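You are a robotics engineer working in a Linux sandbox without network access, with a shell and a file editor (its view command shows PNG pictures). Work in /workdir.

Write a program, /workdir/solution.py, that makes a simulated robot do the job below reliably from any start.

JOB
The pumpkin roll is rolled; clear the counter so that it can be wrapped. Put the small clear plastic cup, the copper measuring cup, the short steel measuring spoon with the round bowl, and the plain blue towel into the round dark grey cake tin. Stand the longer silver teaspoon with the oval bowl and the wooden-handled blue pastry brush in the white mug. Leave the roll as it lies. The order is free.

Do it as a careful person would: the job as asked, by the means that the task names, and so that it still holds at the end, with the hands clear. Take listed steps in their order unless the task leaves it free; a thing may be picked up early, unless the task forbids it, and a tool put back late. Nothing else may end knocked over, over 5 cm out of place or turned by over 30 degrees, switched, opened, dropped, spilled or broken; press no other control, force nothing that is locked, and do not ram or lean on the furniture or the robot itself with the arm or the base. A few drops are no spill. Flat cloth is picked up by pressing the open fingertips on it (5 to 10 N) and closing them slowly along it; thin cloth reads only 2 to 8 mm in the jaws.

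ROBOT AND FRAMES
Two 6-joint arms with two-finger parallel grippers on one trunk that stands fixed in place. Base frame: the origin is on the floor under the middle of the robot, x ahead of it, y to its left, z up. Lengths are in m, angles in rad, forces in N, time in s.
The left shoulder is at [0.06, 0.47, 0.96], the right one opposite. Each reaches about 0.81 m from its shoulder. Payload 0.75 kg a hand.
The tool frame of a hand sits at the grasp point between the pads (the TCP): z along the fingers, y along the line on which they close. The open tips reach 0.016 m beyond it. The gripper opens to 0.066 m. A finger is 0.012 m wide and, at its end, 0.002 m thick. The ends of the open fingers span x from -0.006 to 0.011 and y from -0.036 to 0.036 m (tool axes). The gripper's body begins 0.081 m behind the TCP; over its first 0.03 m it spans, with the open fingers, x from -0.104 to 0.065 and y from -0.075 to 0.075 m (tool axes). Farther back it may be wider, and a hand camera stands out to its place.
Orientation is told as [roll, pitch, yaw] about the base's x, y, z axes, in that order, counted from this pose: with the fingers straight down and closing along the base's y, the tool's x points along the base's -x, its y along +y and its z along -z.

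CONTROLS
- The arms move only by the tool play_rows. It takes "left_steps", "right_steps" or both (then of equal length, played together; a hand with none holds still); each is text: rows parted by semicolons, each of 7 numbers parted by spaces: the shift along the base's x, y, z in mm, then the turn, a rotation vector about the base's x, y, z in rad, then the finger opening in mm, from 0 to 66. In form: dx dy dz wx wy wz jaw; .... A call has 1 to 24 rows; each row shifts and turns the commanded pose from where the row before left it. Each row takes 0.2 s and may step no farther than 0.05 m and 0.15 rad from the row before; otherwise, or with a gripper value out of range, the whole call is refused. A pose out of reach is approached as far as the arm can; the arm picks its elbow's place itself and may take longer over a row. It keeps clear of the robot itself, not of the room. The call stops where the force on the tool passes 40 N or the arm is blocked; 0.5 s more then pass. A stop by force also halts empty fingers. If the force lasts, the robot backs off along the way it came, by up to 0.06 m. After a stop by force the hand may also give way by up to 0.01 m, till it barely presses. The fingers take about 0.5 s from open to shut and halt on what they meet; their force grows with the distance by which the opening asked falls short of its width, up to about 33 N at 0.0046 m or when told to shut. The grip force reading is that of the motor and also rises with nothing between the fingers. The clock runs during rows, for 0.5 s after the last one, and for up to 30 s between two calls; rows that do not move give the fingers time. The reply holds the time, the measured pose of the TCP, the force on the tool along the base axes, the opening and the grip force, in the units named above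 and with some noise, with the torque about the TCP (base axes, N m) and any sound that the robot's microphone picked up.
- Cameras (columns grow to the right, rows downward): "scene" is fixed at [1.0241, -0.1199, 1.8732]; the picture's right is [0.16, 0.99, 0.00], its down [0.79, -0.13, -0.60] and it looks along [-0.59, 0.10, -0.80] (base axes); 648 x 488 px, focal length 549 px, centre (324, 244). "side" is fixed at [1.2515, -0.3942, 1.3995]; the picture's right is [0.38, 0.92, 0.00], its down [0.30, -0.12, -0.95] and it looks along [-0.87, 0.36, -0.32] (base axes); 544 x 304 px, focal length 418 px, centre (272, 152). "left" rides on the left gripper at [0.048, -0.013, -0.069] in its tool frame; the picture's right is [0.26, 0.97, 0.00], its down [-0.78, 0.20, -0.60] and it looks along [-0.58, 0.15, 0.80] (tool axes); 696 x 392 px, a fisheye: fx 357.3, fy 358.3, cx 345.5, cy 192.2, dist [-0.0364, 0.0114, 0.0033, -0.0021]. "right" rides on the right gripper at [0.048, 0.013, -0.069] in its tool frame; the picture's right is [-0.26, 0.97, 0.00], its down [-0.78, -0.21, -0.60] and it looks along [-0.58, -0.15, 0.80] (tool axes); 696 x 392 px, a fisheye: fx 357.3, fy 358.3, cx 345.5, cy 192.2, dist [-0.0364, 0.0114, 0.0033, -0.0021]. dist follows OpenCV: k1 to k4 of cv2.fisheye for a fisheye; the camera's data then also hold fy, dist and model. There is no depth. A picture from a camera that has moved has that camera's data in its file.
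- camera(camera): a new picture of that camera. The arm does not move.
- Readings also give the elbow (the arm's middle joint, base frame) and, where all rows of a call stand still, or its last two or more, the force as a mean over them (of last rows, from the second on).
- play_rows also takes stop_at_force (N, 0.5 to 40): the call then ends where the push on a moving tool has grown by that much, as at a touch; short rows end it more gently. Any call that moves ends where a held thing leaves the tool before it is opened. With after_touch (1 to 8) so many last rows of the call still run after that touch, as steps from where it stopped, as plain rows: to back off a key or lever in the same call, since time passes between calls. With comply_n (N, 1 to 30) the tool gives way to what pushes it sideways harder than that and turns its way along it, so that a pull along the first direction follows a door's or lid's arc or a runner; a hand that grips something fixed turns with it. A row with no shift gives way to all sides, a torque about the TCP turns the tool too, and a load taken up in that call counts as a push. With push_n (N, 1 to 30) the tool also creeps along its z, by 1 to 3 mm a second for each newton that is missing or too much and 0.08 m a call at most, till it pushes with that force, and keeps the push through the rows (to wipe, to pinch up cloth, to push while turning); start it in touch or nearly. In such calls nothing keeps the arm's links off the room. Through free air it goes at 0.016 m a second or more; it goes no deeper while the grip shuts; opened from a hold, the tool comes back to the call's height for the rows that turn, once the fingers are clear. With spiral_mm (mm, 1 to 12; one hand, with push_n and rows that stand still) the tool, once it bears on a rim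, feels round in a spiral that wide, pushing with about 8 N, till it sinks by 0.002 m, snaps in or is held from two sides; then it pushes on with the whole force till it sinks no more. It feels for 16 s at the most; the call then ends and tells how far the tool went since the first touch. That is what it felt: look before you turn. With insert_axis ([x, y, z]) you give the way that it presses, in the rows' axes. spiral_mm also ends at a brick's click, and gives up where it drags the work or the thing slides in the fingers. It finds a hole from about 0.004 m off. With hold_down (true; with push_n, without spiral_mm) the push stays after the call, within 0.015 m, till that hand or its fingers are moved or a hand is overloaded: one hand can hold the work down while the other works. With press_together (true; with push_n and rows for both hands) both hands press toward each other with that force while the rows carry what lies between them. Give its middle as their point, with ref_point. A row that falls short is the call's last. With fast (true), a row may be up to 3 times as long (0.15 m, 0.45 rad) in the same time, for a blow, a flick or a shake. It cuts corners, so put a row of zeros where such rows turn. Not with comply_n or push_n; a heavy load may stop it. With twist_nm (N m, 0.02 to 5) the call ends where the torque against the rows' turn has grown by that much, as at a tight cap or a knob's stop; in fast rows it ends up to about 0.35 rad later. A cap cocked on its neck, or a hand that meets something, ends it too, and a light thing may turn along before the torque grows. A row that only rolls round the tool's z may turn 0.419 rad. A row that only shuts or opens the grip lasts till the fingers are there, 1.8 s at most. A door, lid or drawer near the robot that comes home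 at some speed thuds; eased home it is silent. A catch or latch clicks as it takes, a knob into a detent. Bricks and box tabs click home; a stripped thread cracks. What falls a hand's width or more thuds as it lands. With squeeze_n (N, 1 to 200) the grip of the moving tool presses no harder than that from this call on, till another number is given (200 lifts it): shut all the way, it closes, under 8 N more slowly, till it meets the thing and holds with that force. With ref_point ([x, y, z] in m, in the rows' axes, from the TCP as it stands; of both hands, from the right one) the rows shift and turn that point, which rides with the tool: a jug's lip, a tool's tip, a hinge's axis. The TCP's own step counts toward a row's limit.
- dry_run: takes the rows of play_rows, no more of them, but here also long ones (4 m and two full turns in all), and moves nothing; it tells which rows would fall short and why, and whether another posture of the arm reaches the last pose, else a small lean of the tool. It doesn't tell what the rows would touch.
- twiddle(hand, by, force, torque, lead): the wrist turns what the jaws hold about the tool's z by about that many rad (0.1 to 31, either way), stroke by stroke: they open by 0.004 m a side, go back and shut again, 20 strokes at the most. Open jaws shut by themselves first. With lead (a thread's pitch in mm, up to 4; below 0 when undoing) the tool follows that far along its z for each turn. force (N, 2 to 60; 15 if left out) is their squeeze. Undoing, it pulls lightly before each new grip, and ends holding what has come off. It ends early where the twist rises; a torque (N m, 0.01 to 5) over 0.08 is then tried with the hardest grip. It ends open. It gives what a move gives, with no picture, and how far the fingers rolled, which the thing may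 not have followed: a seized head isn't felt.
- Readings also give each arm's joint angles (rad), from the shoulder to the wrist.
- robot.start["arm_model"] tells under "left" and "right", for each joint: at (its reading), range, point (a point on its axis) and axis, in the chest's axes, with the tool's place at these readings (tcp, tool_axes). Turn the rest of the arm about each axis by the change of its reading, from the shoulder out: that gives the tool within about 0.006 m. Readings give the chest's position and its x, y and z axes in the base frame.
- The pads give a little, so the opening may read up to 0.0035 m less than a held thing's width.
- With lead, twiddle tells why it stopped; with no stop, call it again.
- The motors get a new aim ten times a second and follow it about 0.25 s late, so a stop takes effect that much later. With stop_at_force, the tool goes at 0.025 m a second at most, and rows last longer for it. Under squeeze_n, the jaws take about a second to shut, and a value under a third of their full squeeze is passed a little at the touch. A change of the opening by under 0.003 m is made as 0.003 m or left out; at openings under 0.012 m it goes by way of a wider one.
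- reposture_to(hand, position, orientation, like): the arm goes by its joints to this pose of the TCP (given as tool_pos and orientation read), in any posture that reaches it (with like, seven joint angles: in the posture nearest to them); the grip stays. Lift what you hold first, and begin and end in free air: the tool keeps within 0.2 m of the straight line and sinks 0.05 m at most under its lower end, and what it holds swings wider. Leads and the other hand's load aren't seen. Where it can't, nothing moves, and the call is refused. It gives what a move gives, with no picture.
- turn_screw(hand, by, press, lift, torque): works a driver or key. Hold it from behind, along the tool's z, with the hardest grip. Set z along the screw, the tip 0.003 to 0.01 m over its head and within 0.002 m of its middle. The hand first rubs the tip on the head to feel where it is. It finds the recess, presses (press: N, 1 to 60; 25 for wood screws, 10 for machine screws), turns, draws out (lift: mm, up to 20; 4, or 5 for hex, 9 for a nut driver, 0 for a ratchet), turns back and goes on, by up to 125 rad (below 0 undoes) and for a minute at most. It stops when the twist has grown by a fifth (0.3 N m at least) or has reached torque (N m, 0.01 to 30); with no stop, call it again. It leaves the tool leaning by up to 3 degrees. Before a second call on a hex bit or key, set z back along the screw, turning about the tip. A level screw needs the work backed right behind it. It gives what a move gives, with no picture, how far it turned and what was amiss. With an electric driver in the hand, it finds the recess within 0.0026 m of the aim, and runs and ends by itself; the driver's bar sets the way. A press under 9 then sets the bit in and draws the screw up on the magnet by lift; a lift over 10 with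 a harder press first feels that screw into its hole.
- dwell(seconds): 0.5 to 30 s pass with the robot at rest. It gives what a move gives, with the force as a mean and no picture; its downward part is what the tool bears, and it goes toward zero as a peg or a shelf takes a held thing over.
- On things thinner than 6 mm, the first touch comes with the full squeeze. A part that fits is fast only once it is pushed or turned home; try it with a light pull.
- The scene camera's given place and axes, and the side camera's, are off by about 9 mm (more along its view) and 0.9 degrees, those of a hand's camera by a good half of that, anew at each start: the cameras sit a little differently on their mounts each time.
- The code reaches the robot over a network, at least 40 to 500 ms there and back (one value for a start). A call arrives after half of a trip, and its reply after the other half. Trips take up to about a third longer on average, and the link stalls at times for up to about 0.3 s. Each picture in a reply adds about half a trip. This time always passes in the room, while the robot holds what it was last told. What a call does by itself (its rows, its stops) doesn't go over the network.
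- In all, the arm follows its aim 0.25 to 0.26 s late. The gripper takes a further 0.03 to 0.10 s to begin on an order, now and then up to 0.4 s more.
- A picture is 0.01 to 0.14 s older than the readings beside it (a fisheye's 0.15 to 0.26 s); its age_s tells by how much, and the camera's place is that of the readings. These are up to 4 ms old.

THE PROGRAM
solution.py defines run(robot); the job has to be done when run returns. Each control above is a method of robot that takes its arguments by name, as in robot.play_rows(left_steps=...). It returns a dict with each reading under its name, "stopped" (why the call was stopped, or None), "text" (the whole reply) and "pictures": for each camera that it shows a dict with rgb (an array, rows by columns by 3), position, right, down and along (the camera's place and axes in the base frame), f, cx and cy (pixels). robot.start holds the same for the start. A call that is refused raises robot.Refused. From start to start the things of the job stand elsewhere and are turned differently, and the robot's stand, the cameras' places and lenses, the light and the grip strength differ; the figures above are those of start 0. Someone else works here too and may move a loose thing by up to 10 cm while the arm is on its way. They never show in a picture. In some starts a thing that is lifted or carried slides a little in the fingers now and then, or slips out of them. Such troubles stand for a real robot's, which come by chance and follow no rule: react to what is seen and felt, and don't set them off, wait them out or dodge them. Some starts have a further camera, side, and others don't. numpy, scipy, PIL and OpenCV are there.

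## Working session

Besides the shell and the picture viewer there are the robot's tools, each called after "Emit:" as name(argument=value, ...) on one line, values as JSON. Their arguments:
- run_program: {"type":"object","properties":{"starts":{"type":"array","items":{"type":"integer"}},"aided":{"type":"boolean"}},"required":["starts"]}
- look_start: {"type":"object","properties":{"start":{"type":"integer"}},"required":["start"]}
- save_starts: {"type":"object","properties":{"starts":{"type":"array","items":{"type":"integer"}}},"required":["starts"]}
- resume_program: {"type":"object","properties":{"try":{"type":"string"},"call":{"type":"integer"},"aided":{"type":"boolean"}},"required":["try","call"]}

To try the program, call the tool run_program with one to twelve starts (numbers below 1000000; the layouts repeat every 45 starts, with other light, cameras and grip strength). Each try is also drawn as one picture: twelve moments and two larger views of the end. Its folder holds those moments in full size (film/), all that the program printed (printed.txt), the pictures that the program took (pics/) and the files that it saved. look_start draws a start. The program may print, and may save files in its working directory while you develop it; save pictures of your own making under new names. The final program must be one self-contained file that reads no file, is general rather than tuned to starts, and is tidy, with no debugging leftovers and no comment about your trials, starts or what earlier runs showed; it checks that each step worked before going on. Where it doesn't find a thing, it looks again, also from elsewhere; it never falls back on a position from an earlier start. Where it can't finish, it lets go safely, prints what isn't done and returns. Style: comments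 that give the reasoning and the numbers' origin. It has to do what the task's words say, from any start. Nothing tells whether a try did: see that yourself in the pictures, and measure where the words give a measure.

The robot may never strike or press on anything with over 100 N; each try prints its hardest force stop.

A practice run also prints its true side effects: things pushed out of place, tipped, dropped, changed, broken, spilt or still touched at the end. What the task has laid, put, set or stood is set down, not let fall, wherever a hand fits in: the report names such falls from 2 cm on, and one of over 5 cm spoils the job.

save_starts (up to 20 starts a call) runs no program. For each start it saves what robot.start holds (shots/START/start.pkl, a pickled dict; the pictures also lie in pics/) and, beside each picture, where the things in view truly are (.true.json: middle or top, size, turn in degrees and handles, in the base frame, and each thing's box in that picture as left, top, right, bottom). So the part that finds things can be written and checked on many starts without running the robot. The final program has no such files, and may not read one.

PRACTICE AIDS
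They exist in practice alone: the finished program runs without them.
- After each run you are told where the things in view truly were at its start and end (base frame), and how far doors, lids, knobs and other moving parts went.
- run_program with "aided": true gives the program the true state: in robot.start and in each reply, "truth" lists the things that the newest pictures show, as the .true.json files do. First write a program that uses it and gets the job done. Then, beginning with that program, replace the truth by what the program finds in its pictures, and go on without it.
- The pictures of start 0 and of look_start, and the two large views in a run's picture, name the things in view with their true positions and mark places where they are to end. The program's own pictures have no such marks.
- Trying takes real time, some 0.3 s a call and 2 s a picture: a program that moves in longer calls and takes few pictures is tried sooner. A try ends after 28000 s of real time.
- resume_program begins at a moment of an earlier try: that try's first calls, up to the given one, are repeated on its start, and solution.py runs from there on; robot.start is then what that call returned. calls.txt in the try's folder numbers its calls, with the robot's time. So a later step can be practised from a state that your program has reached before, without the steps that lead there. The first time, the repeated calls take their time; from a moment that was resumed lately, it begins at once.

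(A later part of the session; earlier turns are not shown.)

```bash
cd /workdir && cat src/a_head.py src/f_things.py src/g_see.py
```

```text
"""Clear the counter: two cups, the measuring spoon and the towel go into the cake tin,
the teaspoon and the pastry brush are stood in the mug.

Lengths are in m, angles in rad; a pose is a pair (position, rotation matrix).
"""
import copy
from contextlib import suppress
from functools import cached_property, partial

import cv2
import numpy as np
from scipy.ndimage import distance_transform_edt, map_coordinates
from scipy.spatial.transform import Rotation

TOP = 0.91                      # height of a standard counter; the calibration takes up the rest
UP = np.array([0.0, 0.0, 1.0])
DOWN = np.diag([-1.0, 1.0, -1.0])   # tool axes at roll = pitch = yaw = 0
RANDOM = np.random.default_rng(0)


class Trouble(Exception):
    """A step did not work; the caller looks again and retries."""


class NoWay(Trouble):
    """Nothing has moved, for no fitting move was found."""


# ---------------------------------------------------------------- geometry

def rot(vector):
    return Rotation.from_rotvec(vector).as_matrix()


def rotvec(matrix):
    return Rotation.from_matrix(matrix).as_rotvec()


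def about(axis, angle):
    """Rotations about x, y or z (axis 0, 1, 2) for an array of angles."""
    angle = np.asarray(angle, float)
    i, j = (axis + 1) % 3, (axis + 2) % 3
    m = np.zeros(angle.shape + (3, 3))
    m[..., axis, axis] = 1
    m[..., i, i] = m[..., j, j] = np.cos(angle)
    m[..., j, i] = np.sin(angle)
    m[..., i, j] = -m[..., j, i]
    return m


def apply(matrix, vector):
    return np.einsum('...ij,...j->...i', matrix, vector)


def inverse(matrix):
    return np.swapaxes(matrix, -1, -2)


def unit(vector):
    return vector / np.linalg.norm(vector, axis=-1, keepdims=True)


def apart(a, b):
    """Seen from above."""
    return np.linalg.norm((a - b)[..., :2], axis=-1)


def heading(angle):
    angle = np.asarray(angle, float)
    return np.stack([np.cos(angle), np.sin(angle), np.zeros(angle.shape)], -1)


def wrap(angle):
    return (angle + np.pi) % (2 * np.pi) - np.pi


def tool_axes(azimuth, tilt, roll=0.0):
    """Fingers leaning from straight down by `tilt` toward `azimuth`, rolled about themselves."""
    return about(2, azimuth) @ about(1, -np.asarray(tilt)) @ about(2, roll) @ DOWN


def combinations(*lists):
    return [a.ravel() for a in np.meshgrid(*lists, indexing='ij')]


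# ---------------------------------------------------------------- the things of the job

LEVEL, FLIPPED = np.eye(3), about(0, np.pi)


def circle(z, radius, x=0.0, across=None, count=24):
    """A level circle, or an ellipse if `across` gives its half width."""
    return heading(np.arange(count) * 2 * np.pi / count) * (radius, across or radius, 0) + (x, 0, z)


def section(x, width, low, high):
    y = width / 2
    return np.array([(x, -y, low), (x, -y, high), (x, y, high), (x, y, low)])


def spread_out(points, count):
    """Some of the points, each the farthest from those before it, so that the first few already
    outline the shape."""
    chosen, distance = [], np.linalg.norm(points - points.mean(0), axis=1) + 1
    for _ in range(count):
        chosen.append(points[distance.argmax()])
        distance = np.minimum(distance, np.linalg.norm(points - chosen[-1], axis=1))
    return np.array(chosen)


class Field:
    """A table of the distance from a cloud of balls of this radius."""

    REACH = 0.07

    def __init__(self, cloud, cell, radius=0.0):
        self.cell, self.low = cell, cloud.min(0) - self.REACH - radius
        self.size = cloud.max(0) + self.REACH + radius - self.low
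        empty = np.ones((self.size / cell).astype(int) + 2, bool)
        empty[tuple(np.round((cloud - self.low) / cell).astype(int).T)] = False
        self.table = np.float32(distance_transform_edt(empty) * cell - radius)

    def distance(self, points):
        points = points - self.low
        inside = (points > 0) & (points < self.size)
        inside = inside[..., 0] & inside[..., 1] & inside[..., 2]
        distance = np.full(inside.shape, self.REACH)
        distance[inside] = map_coordinates(self.table, points[inside].T / self.cell, order=1)
        return distance


class Kind:
    """The shape of a thing in its own axes, which start under the middle of its bowl or head,
    with x along its handle. Each part is (colour, outline, outline, ...), lofted between these.
    Each grip is (x, z, width, round): where the fingers take it, by a round body or a flat handle."""

    def __init__(self, name, *parts, rests=(LEVEL,), grips=(), squeeze=200):
        self.name, self.grips, self.squeeze = name, np.array(grips), squeeze
        self.rests = rests      # the ways it may lie
        self.parts = [(colour, [np.vstack(pair) for pair in zip(outlines, outlines[1:])])
                      for colour, *outlines in parts]
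        surface = []
        for _, *outlines in parts:
            for a, b in zip(outlines, outlines[1:]):
                for outline in np.linspace(a, b, int(np.abs(b - a).max() / 0.002) + 2):
                    after = np.roll(outline, 1, 0)
                    steps = int(np.linalg.norm(after - outline, axis=1).max() / 0.002) + 1
                    surface += list(np.linspace(outline, after, steps, endpoint=False))
        self.cloud, self.field = spread_out(np.vstack(surface), 250), Field(np.vstack(surface), 0.002)
        self.middle = self.parts[0][1][0].mean(0)
        self.radius = np.linalg.norm(self.cloud - self.middle, axis=1).max()
        self.span = self.cloud[:, 0].min(), self.cloud[:, 0].max()
        self.handled = self.span[1] > 1.2 * self.cloud[:, 1].max()
        self.colours = {colour: [hull for same, hulls in self.parts if same == colour for hull in hulls]
                        for colour, _ in self.parts if colour}


def cup_rests(slope):
    """Upside down, upright, or on its side, rolled at most until its tab meets the counter."""
    return [FLIPPED, LEVEL, *about(1, slope - np.pi / 2) @ about(2, np.linspace(-2.03, 2.03, 7))]


# All sizes were measured in calibrated pictures.
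TIN_FLOOR, TIN_RIM, TIN_INSIDE = TOP + 0.004, TOP + 0.075, 0.095
MUG_FLOOR, MUG_RIM, MUG_INSIDE = TOP + 0.010, TOP + 0.095, 0.035
TIN = Kind('cake tin', ('dark', circle(0, .098), circle(.075, .103)),
           (None, circle(.004, TIN_INSIDE), circle(.075, .098)))
MUG = Kind('mug', ('pale', circle(0, .038), circle(.095, .039)),
           ('white', circle(.094, .039), circle(.095, .039)),
           (None, circle(.01, MUG_INSIDE), circle(.095, MUG_INSIDE)),
           ('pale', *(section(0, .013, .023, .031) @ about(1, -turn) * (1.2, 1, 1) + (.039, 0, .053)
                      for turn in np.linspace(0, np.pi, 6))))
CLEAR_CUP = Kind('clear cup', ('grey', circle(0, .017), circle(.033, .023)),
                 ('grey', section(.023, .014, .032, .033), section(.038, .014, .032, .033)),
                 rests=cup_rests(0.18), grips=[(0, .0165, .044, True)], squeeze=8)
COPPER_CUP = Kind('copper cup', ('copper', circle(0, .019), circle(.03, .028)),
                  ('copper', section(.028, .016, .029, .03), section(.046, .016, .029, .03)),
                  rests=cup_rests(0.29), grips=[(0, .015, .054, True)], squeeze=12)
MEASURING_SPOON = Kind('measuring spoon', ('steel', circle(0, .012), circle(.014, .018)),
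                       ('steel', section(.018, .009, .011, .013), section(.066, .011, .009, .012)),
                       rests=(LEVEL, FLIPPED), grips=[(x, .011, .009, False) for x in (.033, .04, .05)])
TEASPOON = Kind('teaspoon', ('steel', circle(.002, .014, 0, .009), circle(.009, .023, 0, .0145)),
                ('steel', section(.023, .005, .009, .011), section(.05, .006, .009, .011),
                 section(.117, .01, .001, .003)),
                rests=(LEVEL, FLIPPED), grips=[(x, .008, .007, False) for x in (.04, .08, .09, .1)])
BRUSH = Kind('pastry brush',
             ('blue', section(-.027, .036, 0, .011), section(.027, .036, 0, .011)),
             ('wood', section(.027, .025, .001, .009), section(.08, .017, .001, .009),
              section(.179, .017, .001, .009)),
             grips=[(x, .005, .024 if x < .06 else .018, False) for x in (.045, .055, .095, .115, .135)])
# The towel as it hangs from the fingers, in tool axes.
TOWEL = Kind('towel', ('blue', circle(.016, .06, 0, .01), circle(.11, .08, 0, .04)))


def standing(kind, end, foot, top, spin):
    """Position and axes of a utensil whose head (end = 1) or handle (end = -1) stands at `foot`
    and which leans from there through `top`."""
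    x, y, z = np.moveaxis(top - foot, -1, 0)
    azimuth, lean = np.arctan2(y, x), np.arctan2(np.hypot(x, y), z)
    axes = about(2, azimuth) @ about(1, lean) @ about(2, spin - azimuth) @ about(1, -end * np.pi / 2)
    return foot - axes @ (kind.span[end < 0], 0, 0.005), axes


class Thing:
    """A thing of known shape at a pose."""

    level = None        # the height of what it lies on

    def __init__(self, kind, position, axes):
        self.kind, self.position, self.axes = kind, position, axes

    @classmethod
    def lying(cls, kind, spot, yaw, rest=0, level=TOP):
        """With the middle of its first part over `spot`."""
        axes = about(2, yaw) @ kind.rests[rest]
        middle = axes @ kind.middle
        thing = cls(kind, np.r_[spot[:2] - middle[:2], level - (kind.cloud @ axes[2]).min()], axes)
        thing.yaw, thing.rest, thing.level = yaw, rest, level
        return thing

    @classmethod
    def leaning(cls, kind, end, mug, azimuth, foot, spin):
        """Against the mug's rim at `azimuth`, its lower end `foot` from the middle toward there."""
        axis, side = mug.middle * (1, 1, 0), heading(azimuth)
        thing = cls(kind, *standing(kind, end, axis + foot * side + MUG_FLOOR * UP,
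                                    axis + (MUG_INSIDE - 0.004) * side + MUG_RIM * UP, azimuth + spin))
        thing.azimuth, thing.foot = azimuth, foot
        return thing

    def shifted(self, shift):
        thing = copy.copy(self)
        thing.position = self.position + shift
        return thing

    def carried(self, tcp, axes):
        """For a thing given in tool axes: where it is with the tool at this pose."""
        return Thing(self.kind, tcp + axes @ self.position, axes @ self.axes)

    def seen_from(self, tcp, axes):
        return Thing(self.kind, (self.position - tcp) @ axes, axes.T @ self.axes)

    def world(self, points):
        return self.position + points @ self.axes.T

    def distance(self, points):
        return self.kind.field.distance((points - self.position) @ self.axes)

    @property
    def middle(self):
        return self.world(self.kind.middle)

    @property
    def cloud(self):
        return self.world(self.kind.cloud)

    @property
    def hulls(self):
        return [self.world(hull) for _, hulls in self.kind.parts for hull in hulls]



# ---------------------------------------------------------------- finding things

def ramp(value, zero, one):
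    return np.clip((value - zero) / (one - zero), 0, 1)


def colours(view):
    """For each colour a picture of how well each pixel has it, from 0 to 1.

    Warmth (log of red over blue) and light (log of brightness) are taken relative to the counter
    nearby, which cancels exposure, colour cast and glare.
    """
    rgb = blur(view.rgb.astype(np.float32), 0.7) + 4
    both = np.dstack([np.log(rgb[..., 0] / rgb[..., 2]), np.log(rgb.mean(-1))])
    seen = sample(both * view.clear[..., None], Grid(*WORK_AREA, 0.004).pixels(view)).reshape(-1, 2)
    beige = np.vstack([seen[np.abs(seen[:, 0] - 0.65) < 0.45], (0.43, 5.0)])
    counter = np.median(beige[beige[:, 1] > np.percentile(beige[:, 1], 90) - 0.4], 0)
    small = cv2.resize(both - counter.astype(np.float32), None, fx=.25, fy=.25)
    local = np.zeros_like(small)
    for _ in range(3):
        alike = (np.abs(small - local) < (0.07, 0.3)).all(-1).astype(np.float32)
        local = blur(small * alike[..., None], 4) / (blur(alike, 4)[..., None] + 0.03)
    warmth, light = cv2.split(both - counter.astype(np.float32) - cv2.resize(local, rgb.shape[1::-1]))
    # Measured warmth and light: clear cup -0.22, 0; mug -0.24, -0.15; steel -0.22, -0.3;
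    # tin -0.29, -0.8; blue under -0.55; wood 0.27, -0.1; copper 0.5, -0.35; floor 0.35, -1.
    blue = ramp(warmth, -0.42, -0.6)
    pale = ramp(warmth, -0.04, -0.2) * (1 - blue)
    not_red = ramp(rgb[..., 1] ** 2 / rgb[..., 0] / rgb[..., 2], 0.6, 0.8)
    return {'light': light, 'blue': blue, 'pale': pale,
            'grey': pale * ramp(light, -0.45, -0.2),
            'white': pale * ramp(light, -0.9, -0.5),
            'steel': pale * ramp(blur(light, 2), -0.85, -0.55),
            'dark': ramp(warmth, 0, -0.12) * (1 - blue) * ramp(light, 0, -0.35),
            'wood': ramp(warmth, 0.07, 0.22) * ramp(light, -0.6, -0.35),
            'copper': ramp(warmth, 0.15, 0.42) * ramp(light, -1.1, -0.75) * not_red,
            'floor': ramp(light, -0.3, -0.6) * not_red,
            'bare': ramp(np.abs(warmth), 0.16, 0.08) * ramp(blur(light, 2), -0.8, -0.5)}


class Patch:
    """A view redrawn as a plain camera would see it that looks straight at `centre`.

    Each colour is less its mean within `soft`, so that its sum over a silhouette is the contrast
    along the silhouette's edge.
    """

    def __init__(self, view, centre, half, cell, soft, kind, others):
        self.eye, self.soft = view.position, soft / cell
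        distance, along = np.linalg.norm(centre - self.eye), unit(centre - self.eye)
        right = unit(np.cross(view.axes[:, 1], along))
        self.axes = np.array([right, np.cross(along, right), along]).T
        self.focal, self.middle = distance / cell, int(half / cell)
        steps = np.arange(-self.middle, self.middle + 1) * cell
        pixels = view.project(centre + steps[:, None] * right + steps[:, None, None] * self.axes[:, 1])
        pixels = pixels.astype(np.float32)
        self.clear = sample(view.clear, pixels)
        for hull in (hull for thing in others for hull in thing.hulls):
            if ((hull - self.eye) @ along).min() > 0.01:
                fill_hull(self.clear, self.project(hull), 0)
        self.clear = cv2.erode(self.clear, np.ones((3, 3))).astype(np.float32)
        self.contrast = {}
        for colour in kind.colours:
            image = sample(view.colours[colour], pixels)
            self.contrast[colour] = (image - masked_blur(image, self.clear, self.soft)) * self.clear
        # A pixel that covers 1.5 mm of the thing counts half as much as a fine one.
        self.weight = 1 / (1 + (distance / view.focal[0] / 0.0015) ** 2)

    def project(self, points):
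        p = (points - self.eye) @ self.axes
        return p[..., :2] / p[..., 2:] * self.focal + self.middle

    def match(self, thing, shifts):
        """The contrast along the thing's edge for each shift, and what it would be at best in
        the part that can be seen and in all of it."""
        moves = self.project(thing.middle + shifts) - self.project(thing.middle)
        pad, found, best = int(np.abs(moves).max()) + 2, 0, np.zeros(2)
        for colour, hulls in thing.kind.colours.items():
            outlines = [self.project(thing.world(hull)) for hull in hulls]
            corners = np.clip(np.vstack(outlines), pad, 2 * self.middle - pad - 1).astype(int)
            (left, top), (right, bottom) = corners.min(0), corners.max(0) + 2
            shape = np.zeros((bottom - top, right - left), np.float32)
            for outline in outlines:
                fill_hull(shape, outline - (left, top))
            sums = cv2.matchTemplate(self.contrast[colour][top - pad:bottom + pad, left - pad:right + pad],
                                     shape, cv2.TM_CCORR)
            found += sample(sums, (moves + pad).astype(np.float32)[None])[0]
            edge = shape * (1 - cv2.GaussianBlur(shape, (0, 0), self.soft, borderType=cv2.BORDER_CONSTANT))
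            best += (edge * self.clear[top:bottom, left:right]).sum(), edge.sum()
        return self.weight * found, self.weight * best


def fit(poses, shifts, views, others, cell):
    """Of these poses of a thing, each with each shift, the one that the views bear out best.

    Its `score` is 1 for a perfect edge; `seen` is how many whole, sharp views' worth tell of it.
    """
    kind, corners = poses[0].kind, np.vstack([pose.world(pose.kind.cloud[:12]) for pose in poses])
    centre = (corners.min(0) + corners.max(0)) / 2
    half = 1.2 * np.linalg.norm(corners - centre, axis=1).max() + np.abs(shifts).max() + 0.015
    patches = [Patch(view, centre, half, cell, 0.004, kind, others) for view in views]
    best, most = None, -np.inf
    for pose in poses:
        found, (visible, whole) = (sum(terms) for terms in zip(*(p.match(pose, shifts) for p in patches)))
        whole /= sum(patch.weight for patch in patches)
        # A stretch of edge speaks for the pose if it has more than a fifth of the full contrast.
        if found.max() - 0.2 * visible > most:
            best, most = pose.shifted(shifts[found.argmax()]), found.max() - 0.2 * visible
            best.score, best.seen = found.max() / (visible + 0.15 * whole), visible / whole
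    return best


def plane(first, second, reach, step):
    """Shifts along two directions."""
    steps = np.arange(-reach, reach + step / 2, step)
    return np.stack(combinations(steps, steps), -1) @ np.array([first, second])


def showing(views, spot, count=4):
    """The views that show this spot best. Under 20 degrees of elevation they are of no use: the
    room is then behind a thing, and its walls mirror the counter."""
    around = spot + plane(*np.eye(3)[:2], 0.02, 0.01)
    worth = [visibility(view, view.clear, around).mean() * ramp(unit(view.position - spot)[2], 0.35, 1)
             / (1 + (np.linalg.norm(view.position - spot) / view.focal[0] / 0.0015) ** 2)
             for view in views]
    return [views[i] for i in np.argsort(worth)[::-1][:count] if worth[i] > 0.02]


def refit(thing, views, others):
    """A lying thing's pose from a guess that is good to a few millimetres; None if out of sight."""
    views = showing(views, thing.cloud.mean(0))
    if not views:
        return None
    turns = np.arange(-5, 6) * 0.002 / thing.kind.radius * thing.kind.handled
    poses = [Thing.lying(thing.kind, thing.middle, thing.yaw + turn, thing.rest, thing.level)
             for turn in np.unique(turns)]
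    return fit(poses, plane(*np.eye(3)[:2], 0.006, 0.0005), views, others, 0.001)


def against_tin(view, tin):
    """What shows through the tin's mouth, with grey and steel standing for whatever is lighter
    than its dark floor."""
    shades, view = view.colours, copy.copy(view)
    view.clear = view.clear & view.cover([tin.world(circle(TIN_RIM - TOP, TIN_INSIDE))])
    floor = np.percentile(shades['light'][view.clear > 0], 70) if view.clear.any() else 0
    lighter = ramp(shades['light'] - floor, 0, 0.35)
    view.colours = dict(shades, grey=lighter * shades['pale'], steel=lighter * (1 - shades['copper']))
    return view


def changes(before, after, mug):
    """The later of two views from one place, with every colour standing for what has changed.
    Polished steel has no colour of its own in the air or in the mug, but it does show this way."""
    ratio = np.log(blur(np.float32(after.rgb), 0.8) + 15) - np.log(blur(np.float32(before.rgb), 0.8) + 15)
    # Exposure and shadows change broadly, and the median over 80 pixels takes that out.
    broad = cv2.medianBlur(np.uint8(np.clip(ratio[::4, ::4] * 100 + 128, 0, 255)), 21)
    ratio -= cv2.resize(np.float32(broad) / 100 - 1.28, ratio.shape[1::-1])
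    view = copy.copy(after)
    view.colours = dict.fromkeys(after.colours, ramp(np.abs(ratio).max(-1), 0.05, 0.25))
    wall = after.cover(mug.hulls[:1]) & (1 - after.cover(mug.hulls[1:2]))
    view.clear = before.clear & after.clear & (1 - wall)
    return view


def fit_held(held, tcp, axes, views):
    """Where a thing in the fingers truly is: it can only have slid and turned between the pads."""
    turns = sorted(np.arange(-0.6, 0.61, 0.015), key=abs)
    return fit([held.carried(tcp, axes @ about(1, turn)) for turn in turns],
               plane(axes[:, 0], axes[:, 2], 0.015, 0.001), views, (), 0.001)


def fit_standing(kind, end, mug, views):
    """The pose of a utensil that stands on this end in the mug and leans on its rim."""
    best = None
    for azimuth, foot, spin in (np.arange(0, 2 * np.pi, 0.2), (-.03, -.015, 0), (0, np.pi / 2)), (None,) * 3:
        if best:
            azimuth = best.azimuth + np.arange(-0.15, 0.16, 0.05)
            foot, spin = best.foot + np.array([-0.006, 0, 0.006]), np.arange(8) * np.pi / 4
        poses = [Thing.leaning(kind, end, mug, *choice) for choice in zip(*combinations(azimuth, foot, spin))]
        best = fit(poses, plane(*np.eye(3)[:2], 0.008, 0.001), views, (), 0.001)
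    return best


def colour_map(colour, views, others, grid, height):
    """How well the views agree on this colour at this height, and their weight, as maps."""
    total = weights = 0
    for view in views:
        clear = view.clear & (1 - view.cover(hull for thing in others for hull in thing.hulls))
        pixels = grid.pixels(view, height)
        weight = sample(clear, pixels) / (1 + (grid.footprint(view, height) / 0.0015) ** 2)
        total, weights = total + weight * sample(view.colours[colour], pixels), weights + weight
    return (total / (weights + 1e-3)).astype(np.float32), weights


def search(kind, views, others, level=TOP, near=None, radius=0.14, most=8):
    """The likeliest places of a thing where the arms can reach, and within `radius` of `near`."""
    grid = Grid(*(WORK_AREA if near is None else (near - 0.14, near + 0.14)), 0.002)
    colour, (head, *_) = kind.parts[0]
    size = np.ptp(head, axis=0)
    image, weights = colour_map(colour, views, others, grid, level + max(size[2] / 2, size[2] - 0.015))
    # Blobs as large as the thing's bowl or head.
    sigma, mask = size[:2].mean() / 3 / grid.cell, (weights > 0.05).astype(np.float32)
    blobs = (blur(image * mask, sigma) - masked_blur(image, mask, 2 * sigma) * blur(mask, sigma))
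    blobs *= blur((weights / (weights + 0.2)).astype(np.float32), sigma)
    blobs *= np.min([apart(grid.points(), shoulder) for shoulder in SHOULDER.values()], 0) < 0.85
    if near is not None:
        blobs *= apart(grid.points(), near) < radius
    peaks = np.argwhere((blobs == cv2.dilate(blobs, np.ones((11, 11)))) & (blobs > 0.02))
    yaws = np.arange(0, 2 * np.pi if kind.handled else 0.01, min(0.014 / kind.radius, 0.3))
    found = []
    for spot in grid.at(peaks[np.argsort(-blobs[tuple(peaks.T)])[:most]]):
        poses = [Thing.lying(kind, spot, yaw, rest, level)
                 for rest in range(len(kind.rests)) for yaw in yaws]
        shown = showing(views, poses[0].middle)
        if shown:
            rough = fit(poses, plane(*np.eye(3)[:2], 0.004 + size[0] / 4, 0.002), shown, others, 0.002)
            found.append(refit(rough, views, others) or rough)
    return sorted(found, key=lambda thing: -thing.score)


def find_towel(views, others):
    """Points on the largest blue patch of the counter; None if there is none of a towel's size."""
    grid = Grid(*WORK_AREA, 0.002)
    image, weights = colour_map('blue', views, others, grid, TOP + 0.004)
    blue = cv2.morphologyEx(np.uint8((image > 0.6) & (weights > 0.03)), cv2.MORPH_OPEN, np.ones((7, 7)))
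    _, labels = cv2.connectedComponents(blue)
    sizes = np.bincount(labels.ravel(), blue.ravel()) * grid.cell ** 2
    # Even crumpled it covers twice the 20 square centimetres of the brush's head.
    return grid.at(np.argwhere(labels == sizes.argmax())) if sizes.max() > 0.004 else None


def towel_lies(towel, views, others):
    """Whether what the views show of these points is still blue; a shift of 25 mm bares a seventh."""
    grid = Grid(towel.min(0) - 0.01, towel.max(0) + 0.01, 0.002)
    image, weights = colour_map('blue', views, others, grid, TOP + 0.004)
    cells = tuple(np.round(grid.index(towel)).astype(int).T)
    return (image[cells] < 0.4)[weights[cells] > 0.03].sum() <= (weights[cells] > 0.03).sum() / 7


def towel_shares(views, tin, others):
    """The areas of blue that show inside and outside the tin's rim."""
    grid = Grid(tin.middle - 0.25, tin.middle + 0.25, 0.002)
    image, weights = colour_map('blue', views, others, grid, TIN_RIM)
    blue = cv2.morphologyEx(np.uint8((image > 0.6) & (weights > 0.03)), cv2.MORPH_OPEN, np.ones((3, 3)))
    radius = np.linalg.norm((grid.points() - tin.middle)[..., :2], axis=-1)
    return [blue[where].sum() * grid.cell ** 2 for where in (radius < TIN_INSIDE, radius > TIN_INSIDE + 0.015)]


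COUNTER = Grid((0.2, -0.9), (1.0, 1.0), 0.008)


def bare_counter(views):
    return colour_map('bare', views, (), COUNTER, TOP)[0] > 0.6


def find_slab(views):
    """The map of the counter's extent. Colour does not tell it from a floor that shines, but only
    at its height do the speckles of different views coincide."""
    grid = Grid(*WORK_AREA)
    bands, masks = (np.array(maps) for maps in zip(*(speckles(view, grid) for view in views)))
    power = (bands ** 2).sum(0)
    agreement = blur(bands.sum(0) ** 2 - power, 8) / (blur((masks.sum(0) - 1) * power, 8) + 1)
    # It is about 0.5 on the counter and 0 elsewhere. Closing fills in what lies under things.
    slab = np.uint8(sample(agreement, np.float32(grid.index(COUNTER.points())[..., ::-1])) > 0.2)
    slab = cv2.morphologyEx(slab, cv2.MORPH_OPEN, np.ones((3, 3)))
    slab = cv2.morphologyEx(slab, cv2.MORPH_CLOSE, cv2.getStructuringElement(cv2.MORPH_ELLIPSE, (13, 13)))
    return cv2.erode(slab, np.ones((3, 3))) > 0        # the blur has widened it by a cell


def clutter(views, slab, known):
    """A field around whatever stands on the counter besides these clouds: all space above it
    through which no camera sees bare counter or, beyond its edge, the dark floor."""
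    # The edge is taken to run straight on where too little of it has been seen.
    seen = np.flatnonzero(slab.sum(0) > 15)
    edge = COUNTER.at(np.c_[slab.argmax(0)[seen], seen])

    def beyond(points):
        return points[..., 0] < np.interp(points[..., 1], edge[:, 1], edge[:, 0])

    backdrops = []
    for view in views:
        rays = view.rays(np.dstack(np.indices(view.clear.shape)[::-1])) @ view.axes.T
        floor = beyond(view.position + rays * (TOP - view.position[2]) / np.minimum(rays[..., 2:], -0.01))
        backdrops.append(view.clear & (blur(view.colours['bare'] + floor * view.colours['floor'], 2) > 0.7))
    vacant = np.zeros(COUNTER.shape, np.uint8)
    for cloud in known:
        fill_hull(vacant, COUNTER.index(cloud)[:, ::-1])
    vacant = (cv2.dilate(vacant, np.ones((5, 5))) > 0) | (COUNTER.points()[..., 0] < 0.3)
    heights = np.zeros(COUNTER.shape)
    for height in np.arange(0.01, 0.4, 0.01):
        points = COUNTER.points(TOP + height)
        # A polished base mirrors the counter and passes for bare, so only from 50 mm on must
        # there be something below.
        taken = ~vacant if height < 0.055 else (heights > height - 0.015) & ~(beyond(points) & (height > 0.085))
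        for view, backdrop in zip(views, backdrops):
            taken &= visibility(view, backdrop, points) == 0
        # What is under 24 mm across is a groove or a speck, and what is over twice as high as
        # wide is a blind spot of the cameras.
        across = 1 + 2 * max(1, int(height / 4 / COUNTER.cell))
        heights[cv2.morphologyEx(np.uint8(taken), cv2.MORPH_OPEN, np.ones((across, across))) > 0] = height
    return Field(np.vstack([COUNTER.at(np.argwhere(heights >= height), TOP + height)
                            for height in np.unique(heights)[1:]]), COUNTER.cell, 0.008)
```

```bash
cd /workdir && cat src/j_watch.py src/k_job.py
```

```text
# ---------------------------------------------------------------- keeping track of the counter

# Here the hands hide nothing of the counter from the scene camera.
PARKING = {'left': np.array([0.30, 0.42, 1.17]), 'right': np.array([0.30, -0.40, 1.17])}
# The stretch of counter that each hand's camera surveys: its ends in x and in y.
BEAT = {'left': ((0.36, 0.70), (-0.1, 0.3)), 'right': ((0.42, 0.72), (-0.4, 0.12))}
HOME = {CLEAR_CUP: TIN, COPPER_CUP: TIN, MEASURING_SPOON: TIN, TEASPOON: MUG, BRUSH: MUG}


def sure(thing, least=0.38):
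    """In two close views a thing scores 0.42 or more and a look-alike 0.37 at most."""
    return thing is not None and thing.score > least and thing.seen > 0.8


def spots_over(x, y, spacing=0.03):
    return np.stack(combinations(np.arange(*x, spacing), np.arange(*y, spacing), [TOP]), -1)


class Kitchen:
    """The two arms, what is known of the counter, and the ways to look at it."""

    def __init__(self, robot):
        self.robot = robot
        self.arms = [Arm(robot, side) for side in SHOULDER]
        self.things = {}            # by kind, as last seen; not what is in a hand
        self.stowed = set()         # the kinds that are in their homes
        self.lost = set()           # those that are no longer where they were last seen
        self.towel = None           # points on it
        self.nudge = np.zeros(6)    # of the scene camera
        # Until the counter has been surveyed, all of it counts as taken up to the mug's height.
        self.clutter = Field(box((0.3, 0.9), (-0.6, 0.8), (TOP, MUG_RIM), 0.02), 0.02)
        self.surveyed, self.ours, self.slab = [], [], None

    def others(self, *kinds):
        return [thing for kind, thing in self.things.items() if kind not in kinds]

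    def room(self, arm=None, without=None, postures=()):
        """What is in the way. For a given arm that includes the other one, also in `postures`."""
        beside = [other.field(*postures) for other in self.arms if arm and other is not arm]
        return Room([self.clutter] + beside + self.others(without, *self.stowed),
                    [thing for thing in self.others() if thing.kind in self.stowed])

    def move(self, arm, goal, urgent=False):
        arm.follow(route(arm, goal, self.room(arm), urgent))

    def park(self, but=None):
        """Take the free arms out of the way."""
        for arm in self.arms:
            if arm is not but and not arm.parked and not arm.held:
                self.move(arm, arm.solve(PARKING[arm.side], DOWN), urgent=True)
                arm.parked = True

    def screens(self, but=None, loads=True):
        """What hides the counter from the cameras."""
        hulls = [hull for arm in self.arms if arm is not but for hull in arm.hulls()]
        return hulls + [hull for arm in self.arms if arm.held and loads
                        for hull in arm.held.carried(*arm.pose(arm.q)).hulls]

    def scene(self, loads=True):
        view = View(self.robot.camera(camera='scene')['pictures']['scene'], None, self.screens(None, loads))
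        view.nudge = self.nudge
        view.place()
        return view

    def picture(self, arm, loads=True):
        return arm.picture(self.screens(arm, loads))

    def look(self, spots, count=2, distance=0.19):
        """New views of these spots, by a free hand if one can see them, and by the scene camera."""
        def reluctance(arm):
            return apart(spots.mean(0), SHOULDER[arm.side]) + 0.15 * arm.parked + 10 * bool(arm.held)

        views = []
        for arm in sorted(self.arms, key=reluctance):
            with suppress(NoWay):
                while len(views) < count:
                    self.park(but=arm)
                    self.move(arm, best_view(arm, spots, views, self.room(arm), distance))
                    views.append(self.picture(arm))
        return views + [self.scene()]

    def tour(self, rolls, earlier=()):
        """Views of all the counter; different wrist angles tell the errors of the joints apart."""
        views = []
        for arm in self.arms:
            self.park(but=arm)
            for roll in rolls:
                own = [view for view in [*earlier, *views] if view.arm is arm]
                with suppress(NoWay):
                    self.move(arm, best_view(arm, spots_over(*BEAT[arm.side]), own, self.room(arm), 0.24, roll))
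                    views.append(self.picture(arm))
        self.park()
        return views

    def survey(self):
        """Calibrate the arms on a round of pictures, and find everything in these."""
        views = []
        for _ in range(3):
            views += self.tour((0, 1.3, 2.5, 0.6, -1.3, -2.5, -0.6), views)
            scene = self.scene()
            if calibrate(self.arms, [scene] + views):
                break
        else:
            raise Trouble('the cameras could not be calibrated')
        self.nudge, views = scene.nudge, [scene] + views
        # The large and the colourful first: they then cannot be taken for one of the spoons.
        for kind in TIN, MUG, BRUSH, COPPER_CUP, TEASPOON, MEASURING_SPOON, CLEAR_CUP:
            found = search(kind, views, self.others())
            if found and found[0].score > 0.25:
                self.things[kind] = found[0]
            if not found or not sure(found[0]):
                self.lost.add(kind)
        self.towel = find_towel(views, self.others())
        self.ours = [thing.cloud for thing in self.others()] + [self.towel] * (self.towel is not None)
        self.surveyed, self.slab = views, find_slab(views)
        self.clutter = clutter(views, self.slab, self.ours)
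        self.check([scene])

    def worktop(self, thing):
        """The map of where this thing could be laid: the bare counter and its own place."""
        own = np.zeros(COUNTER.shape, np.uint8)
        fill_hull(own, COUNTER.index(thing.cloud)[:, ::-1])
        return self.slab & (bare_counter([self.scene()]) | (cv2.dilate(own, np.ones((5, 5))) > 0))

    def note(self, thing):
        """Take down a thing's new pose; what is in it has moved along."""
        kind, before = thing.kind, self.things.get(thing.kind, thing)
        for inside in self.stowed:
            if HOME.get(inside) is kind:
                self.things[inside] = self.things[inside].shifted(thing.middle - before.middle)
        self.things[kind] = thing
        if self.clutter.distance(thing.cloud).min() < 0:      # the survey took it for clutter
            self.ours.append(thing.cloud)
            self.clutter = clutter(self.surveyed, self.slab, self.ours)

    def check(self, views):
        """Bring the things on the counter up to date; tells whether none of them has gone."""
        in_place = True
        for kind in [kind for kind in self.things if kind not in self.stowed | self.lost]:
            thing, others = self.things[kind], self.others(kind, *[TIN] * self.in_tin(kind))
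            again = refit(thing, views, others)
            if sure(again):
                # A partial view must not spoil a pose that it bears out nearly as well.
                if fit([thing], np.zeros((1, 3)), views, others, 0.001).score < 0.8 * again.score:
                    self.note(again)
            elif again and again.seen > 0.2 and again.score < 0.12:
                in_place = False
                self.lost.add(kind)
                for guess in self.candidates(kind, views, others, thing.middle)[:1]:
                    if guess.score > 0.25:
                        self.note(guess)
        return in_place

    def in_tin(self, kind):
        return self.things[kind].level == TIN_FLOOR

    def search_tin(self, kind, views):
        """The thing in the tin, or None. The things in there look much alike, so nearness to
        where it was last known has to help."""
        tin, last = self.things[TIN], self.things.get(kind, self.things[TIN])
        found = search(kind, [against_tin(view, tin) for view in views], self.others(kind, TIN),
                       TIN_FLOOR, tin.middle, TIN_INSIDE, 4)
        return max((thing for thing in found if thing.score > 0.2 and thing.seen > 0.7
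                    and apart(thing.cloud, tin.middle).max() < TIN_INSIDE + 0.015),
                   key=lambda thing: thing.score - 3 * apart(thing.middle, last.middle), default=None)

    def candidates(self, kind, views, others, near=None):
        """The likeliest places of a thing on the counter. What the survey took for clutter is
        probably a look-alike, and is marked down."""
        found = search(kind, views, others, near=near)
        for thing in found:
            thing.score -= 0.1 * (np.median(self.clutter.distance(thing.cloud)) < 0.005)
        return sorted((thing for thing in found if thing.score > 0.17), key=lambda thing: -thing.score)

    def suspects(self, kind):
        """Where a thing may be: where it was, what the scene camera shows, what a new tour shows."""
        last = [self.things[kind]] if kind in self.things else []
        if kind not in self.lost:
            yield from last
        self.park()
        shown = self.candidates(kind, [self.scene()], self.others(kind))[:2]
        yield from sorted(last + shown, key=lambda thing: -getattr(thing, 'score', 0.25))
        yield from self.candidates(kind, self.tour((0, 1.3, -1.3)) + [self.scene()], self.others(kind))[:3]

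    def locate(self, kind):
        """Find a thing by new, close views."""
        for suspect in self.suspects(kind):
            views = self.look(suspect.cloud[:20])
            thing = next(iter(self.candidates(kind, views, self.others(kind, *self.lost), suspect.middle)), None)
            if not sure(thing, 0.28):
                by_tin = TIN in self.things and apart(suspect.middle, self.things[TIN].middle) < 0.16
                thing = self.search_tin(kind, views) if by_tin and kind in HOME else None
            if thing:
                self.note(thing)
                self.lost.discard(kind)
                self.check(views)
                return
        self.things.pop(kind, None)
        self.lost.discard(kind)
        raise NoWay('the %s was not found' % kind.name)

    def catch_up(self):
        """Find whatever has been moved, for it may be in the way."""
        for kind in sorted(self.lost, key=lambda kind: -kind.radius):
            try:
                self.locate(kind)
            except Trouble as trouble:
                print(trouble)

    def home(self, kind):
        home = HOME.get(kind, TIN)
        if home not in self.things:
            self.locate(home)
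        return self.things[home]

    def locate_towel(self):
        """Points on the towel, from a hand's view: the scene camera alone is up to 15 mm off."""
        for attempt in range(3):
            if attempt or self.towel is None:
                self.park()
                views = [self.scene()] + (self.tour((0, 1.3, -1.3)) if attempt == 2 else [])
                self.towel = find_towel(views, self.others(TIN))
            if self.towel is not None:
                guess, views = self.towel.mean(0), self.look(spread_out(self.towel, 30), 1, 0.24)
                self.towel = find_towel(views, self.others(TIN, *self.stowed - {BRUSH}))
                if self.towel is not None and apart(self.towel.mean(0), guess) < 0.03:
                    return self.check(views)
        raise NoWay('the towel was not found')


# ---------------------------------------------------------------- the job

class Job(Kitchen):
    """The steps of the job. Each checks its own outcome and raises Trouble if it did not work."""

    def confirm(self, views):
        """Before a hand comes down: someone may have moved a thing while it was on its way."""
        if not self.check(views):
            raise Trouble('no longer in its place: ' + ', '.join(kind.name for kind in self.lost))

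    def reach(self, arm, way):
        """From the hover to the end of the way; a halt on the way takes out the joints' lag."""
        arm.slide(way.tcp + 0.015 * unit(way.back), way.axes, 0.015)
        return arm.slide(way.tcp, way.axes, 0.006, learn=False)

    def take(self, arm, grip, thing):
        kind = thing.kind
        self.park(but=arm)
        arm.set_jaw(grip.opening, squeeze_n=200)
        self.move(arm, grip.q[-1])
        self.confirm([self.picture(arm), self.scene()])
        way = copy.copy(grip)
        way.tcp = grip.tcp + self.things[kind].world((grip.point - thing.position) @ thing.axes) - grip.point
        try:
            miss = self.reach(arm, way)
            if np.linalg.norm(miss) > 0.008:
                raise Trouble('the fingers did not get to the %s' % kind.name)
            arm.set_jaw(0, squeeze_n=kind.squeeze)
            # The pads give by up to 3.5 mm, and a tapered thing is taken a little lower or higher.
            if not max(grip.width - 0.014, 0.003) < arm.opening < grip.width + 0.008:
                raise Trouble('the fingers missed the %s' % kind.name)
        except Trouble:
            arm.set_jaw(grip.opening)
            arm.slide(way.tcp + way.back, way.axes)
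            raise
        # The fingers centre the thing between them, but it keeps its place along the pads.
        miss -= way.axes[:, 1] * (miss @ way.axes[:, 1])
        arm.held = self.things.pop(kind).seen_from(way.tcp + miss, way.axes)
        arm.slide(way.tcp + way.back, way.axes)

    def open_hand(self, arm, opening=OPEN):
        """What was in the fingers has yet to be looked for, below where they are."""
        if arm.held and arm.held.kind is not TOWEL:
            thing = arm.held.carried(*arm.pose(arm.q))
            self.things[thing.kind] = Thing.lying(thing.kind, thing.middle, np.arctan2(*thing.axes[1::-1, 0]))
            self.lost.add(thing.kind)
        arm.held = None
        arm.set_jaw(opening, squeeze_n=200)

    def set_down(self, arm, way):
        """From the hover: lower the load and let go of it."""
        self.reach(arm, way)
        if not arm.holds():
            raise Trouble('the %s has slipped out' % arm.held.kind.name)
        self.open_hand(arm, way.opening)

    def lay_down(self, arm, grip, thing, targets):
        """Lay the held thing, which lay as `thing`, on the first of the targets that can be reached."""
        room = self.room()
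        for target in targets:
            ways = appraise(arm, onto_counter(grip.alone(), thing, target), room, arm.held.cloud).best(1)
            if len(ways):
                way = ways[0]
                self.move(arm, way.q[-1])
                self.confirm([self.scene()])
                self.set_down(arm, way)
                self.things[thing.kind] = target
                self.lost.discard(thing.kind)
                arm.slide(way.tcp + way.back, way.axes)
                return
        raise NoWay('no place to lay the %s down' % thing.kind.name)

    def plan_drop(self, arm, grip, like):
        home = self.home(arm.held.kind)
        drop = drops(arm, arm.held, grip, home, self.room(arm), like=like)
        if drop is None:
            raise NoWay('no way into the %s with this grip' % home.kind.name)
        return drop

    def settle(self, kind, seen):
        """Take a thing as stowed if it was seen in its home."""
        if seen is None:
            raise Trouble('the %s is not seen in the %s' % (kind.name, HOME[kind].name))
        self.things[kind] = seen
        self.lost.discard(kind)
        self.stowed.add(kind)

    def put_in_tin(self, arm, grip, drop):
        kind = arm.held.kind
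        drop = self.plan_drop(arm, grip, drop)
        self.move(arm, drop.q[-1])
        self.confirm([self.scene()])
        self.set_down(arm, drop)
        arm.slide(drop.tcp + drop.back, drop.axes, 0.015)
        arm.set_jaw(OPEN)
        self.settle(kind, self.search_tin(kind, self.look(self.things[kind].cloud[:20], 1)))

    def put_in_mug(self, arm, grip, drop):
        """The other hand's camera stands by, and pictures from before show what is new in its view:
        first how the utensil sits in the fingers, then whether it stands in the mug."""
        kind, end = arm.held.kind, lower_end(arm.held)
        watcher = next(other for other in self.arms if other is not arm)

        def watch(loads=False):
            return ([] if watcher.parked else [self.picture(watcher, loads)]) + [self.scene(loads)]

        def news():
            return [changes(a, b, self.things[MUG]) for a, b in zip(before, watch())]

        drop = self.plan_drop(arm, grip, drop)
        self.move(arm, arm.solve(drop.tcp + drop.back - WITHDRAW * drop.axes[:, 2], drop.axes))
        spots = np.vstack([arm.held.carried(*arm.pose(drop.q[i])).cloud[:12] for i in (1, -1)])
        with suppress(NoWay):
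            room = self.room(watcher, postures=drop.q[::2])
            self.move(watcher, best_view(watcher, spots[spots[:, 2] > MUG_RIM], [], room, 0.22))
        before = watch(loads=True)
        self.confirm(before)
        try:
            for _ in range(4):
                drop = self.plan_drop(arm, grip, drop)
                self.move(arm, drop.q[-1])
                expected = arm.held.carried(*arm.pose(arm.q))
                seen = fit_held(arm.held, *arm.pose(arm.q), news())
                # A true fit scores about 0.4, and is good to 3 mm.
                if seen.score < 0.25 or np.linalg.norm(seen.cloud - expected.cloud, axis=1).max() < 0.006:
                    break
                arm.held = seen.seen_from(*arm.pose(arm.q))
            self.set_down(arm, drop)
        except Trouble as trouble:
            if arm.holds():
                raise
            print(trouble)      # from here it may well have slipped into the mug
            self.open_hand(arm, drop.opening)
        tcp, axes = arm.pose(arm.q)
        arm.slide(tcp - WITHDRAW * axes[:, 2], axes, 0.008)
        arm.set_jaw(OPEN)
        seen = fit_standing(kind, end, self.things[MUG], news())
        self.settle(kind, seen if seen.score > 0.1 else None)

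    def deliver(self, arm, action):
        """Do something with the load; after trouble, go back, look what has changed and retry."""
        raised = arm.q - (0, 0.1, 0, 0, 0, 0)
        for tries_left in 2, 1, 0:
            try:
                self.park()
                return action()
            except Trouble as trouble:
                if not (tries_left and arm.holds()):
                    raise
                print(trouble)
            self.park()
            self.move(arm, raised, urgent=True)
            self.catch_up()

    def stow(self, kind):
        """Take a thing to its home, or to a place from which the way there is easier."""
        self.locate(kind)
        self.catch_up()
        home = self.home(kind)
        thing, room = self.things[kind], self.room(without=kind)
        if home.kind is TIN and self.in_tin(kind):
            return self.settle(kind, thing)
        cost, arm, grip, drop = direct_plan(self.arms, thing, home, room)
        action = partial(self.put_in_tin if home.kind is TIN else self.put_in_mug, arm, grip, drop)
        if cost > AWKWARD:
            self.park()
            relay = relay_plan(self.arms, thing, home, room, self.worktop(thing))
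            if relay[0] + 2 < cost:     # one grip more is a risk of its own
                _, arm, grip, target = relay
                action = partial(self.lay_down, arm, grip, thing, [target])
        if arm is None:
            raise NoWay('no way to take the %s to the %s' % (kind.name, home.kind.name))
        self.take(arm, grip, thing)
        try:
            self.deliver(arm, action)
        except Trouble:
            if arm.holds():
                places = free_places(thing, self.worktop(thing), self.room())
                places = places[np.argsort(places.cost + 10 * apart(places.spot, thing.middle)
                                           + np.abs(wrap(places.yaw - thing.yaw)))[:200]]
                targets = [Thing.lying(kind, *pose, thing.rest) for pose in zip(places.spot, places.yaw)]
                self.deliver(arm, partial(self.lay_down, arm, grip, thing, [thing] + targets))
            raise

    def easiest(self, arms, options, what):
        """The arm that does one of these the most easily, and its way."""
        ways = [(arm, appraise(arm, options, self.room()).best(1)) for arm in arms]
        ways = [(arm, way[0]) for arm, way in ways if len(way)]
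        if not ways:
            raise NoWay('no way to ' + what)
        return min(ways, key=lambda pair: pair[1].cost)

    def stow_towel(self):
        self.locate_towel()
        self.catch_up()
        # After a miss it may lie on the tin, and the fingers then feel their way down from the rim.
        on_tin = apart(self.towel.mean(0), self.home(TOWEL).middle) < TIN_INSIDE + 0.03
        arm, pinch = self.easiest(self.arms, pinches(self.towel, TIN_RIM if on_tin else TOP), 'take the towel')
        self.park(but=arm)
        arm.set_jaw(OPEN, squeeze_n=200)
        self.move(arm, pinch.q[-1])
        views = [self.picture(arm), self.scene()]
        self.confirm(views)
        if not (on_tin or towel_lies(self.towel, views, self.others())):
            raise Trouble('no longer in its place: towel')
        arm.slide(pinch.tcp, pinch.axes)
        # As the task tells: press with 5 to 10 N, and close slowly along the cloth.
        still = np.zeros(3), np.zeros(3)
        arm.play([(*still, OPEN)] * (24 if on_tin else 8), push_n=7)
        arm.play([(*still, jaw) for jaw in np.r_[OPEN, np.linspace(OPEN, 0, 17), 0, 0, 0, 0]], push_n=7)
        arm.jaw, arm.aim = 0, None
        arm.held = Thing(TOWEL, np.zeros(3), LEVEL)
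        arm.slide(pinch.tcp + pinch.back, pinch.axes, 0.015)
        if not arm.holds():
            raise Trouble('the fingers did not get hold of the towel')
        arm.follow([arm.q - (0, 0.12, 0, 0, 0, 0)], 0.02)
        self.deliver(arm, partial(self.put_towel, arm))

    def put_towel(self, arm):
        tin = self.home(TOWEL)
        _, drop = self.easiest([arm], towel_drops(tin), 'lower the towel into the tin')
        self.move(arm, drop.q[-1])
        self.confirm([self.scene()])
        self.set_down(arm, drop)
        arm.slide(drop.tcp + drop.back, drop.axes, 0.02)
        arm.set_jaw(OPEN)
        views = self.look(tin.middle + circle(0.04, TIN_INSIDE), 1, 0.24)
        inside, outside = towel_shares(views, tin, self.others(*set(self.things) - {BRUSH}))
        # In the tin about 100 square centimetres of it show.
        if inside < 0.004 or outside > 0.0005:
            raise Trouble('the towel is not all in the tin')
        self.stowed.add(TOWEL)

    def audit(self):
        """Look over the counter once more for whatever counts as stowed."""
        self.park()
        scene = self.scene()
        for kind in self.stowed - {TOWEL}:
            for suspect in self.candidates(kind, [scene], self.others())[:1]:
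                if suspect.score > 0.22:
                    found = self.candidates(kind, self.look(suspect.cloud[:20]), self.others(), suspect.middle)
                    if found and sure(found[0]):
                        print('the %s lies on the counter' % kind.name)
                        self.stowed.discard(kind)
                        self.note(found[0])

    def free_hands(self):
        """After trouble. A load is first lowered for as long as there is room below it."""
        for arm in self.arms:
            if arm.holds():
                if arm.held.kind is TOWEL:      # it folds up as it comes down
                    arm.held = None
                tcp, axes = arm.pose(arm.q)
                q = arm.solve(tcp - np.arange(0, 0.4, 0.004)[:, None] * UP, axes)
                free = (self.room(arm).whole_gap(arm, q) > 0.004) & (slack(q) > -0.05)
                with suppress(Trouble):
                    arm.follow(q[:max(free.argmin(), 1)], 0.012, learn=False)
            if arm.held or arm.jaw < OPEN:
                self.open_hand(arm)

    def attempt(self, step, *kinds):
        """Try a step, and leave the hands free whatever comes of it; tells whether trying it
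        again at once makes sense."""
        try:
            step(*kinds)
        except Exception as trouble:        # a refused call or a failed fit must not end the job
            print(trouble)
            with suppress(Trouble, self.robot.Refused):
                self.free_hands()
            return not isinstance(trouble, NoWay)
        return True

    def persist(self, kind, step):
        for _ in range(5):
            if kind in self.stowed or not self.attempt(step):
                break

    def work(self):
        """The cups go first, which makes room for the rest, and the tall brush after the teaspoon.
        What cannot be done at its turn may become possible when the others are gone. The towel
        comes last, since it hides what is in the tin."""
        self.survey()
        for _ in range(3):
            for kind in HOME:
                self.persist(kind, partial(self.stow, kind))
            self.attempt(self.audit)
            if self.stowed >= set(HOME):
                break
        for _ in range(2):
            self.persist(TOWEL, self.stow_towel)


def run(robot):
    job = Job(robot)
    job.attempt(job.work)
    job.attempt(job.park)
    left = [kind.name for kind in (*HOME, TOWEL) if kind not in job.stowed]
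    print('Not put away: ' + ', '.join(left) if left else 'The counter is cleared.')
```

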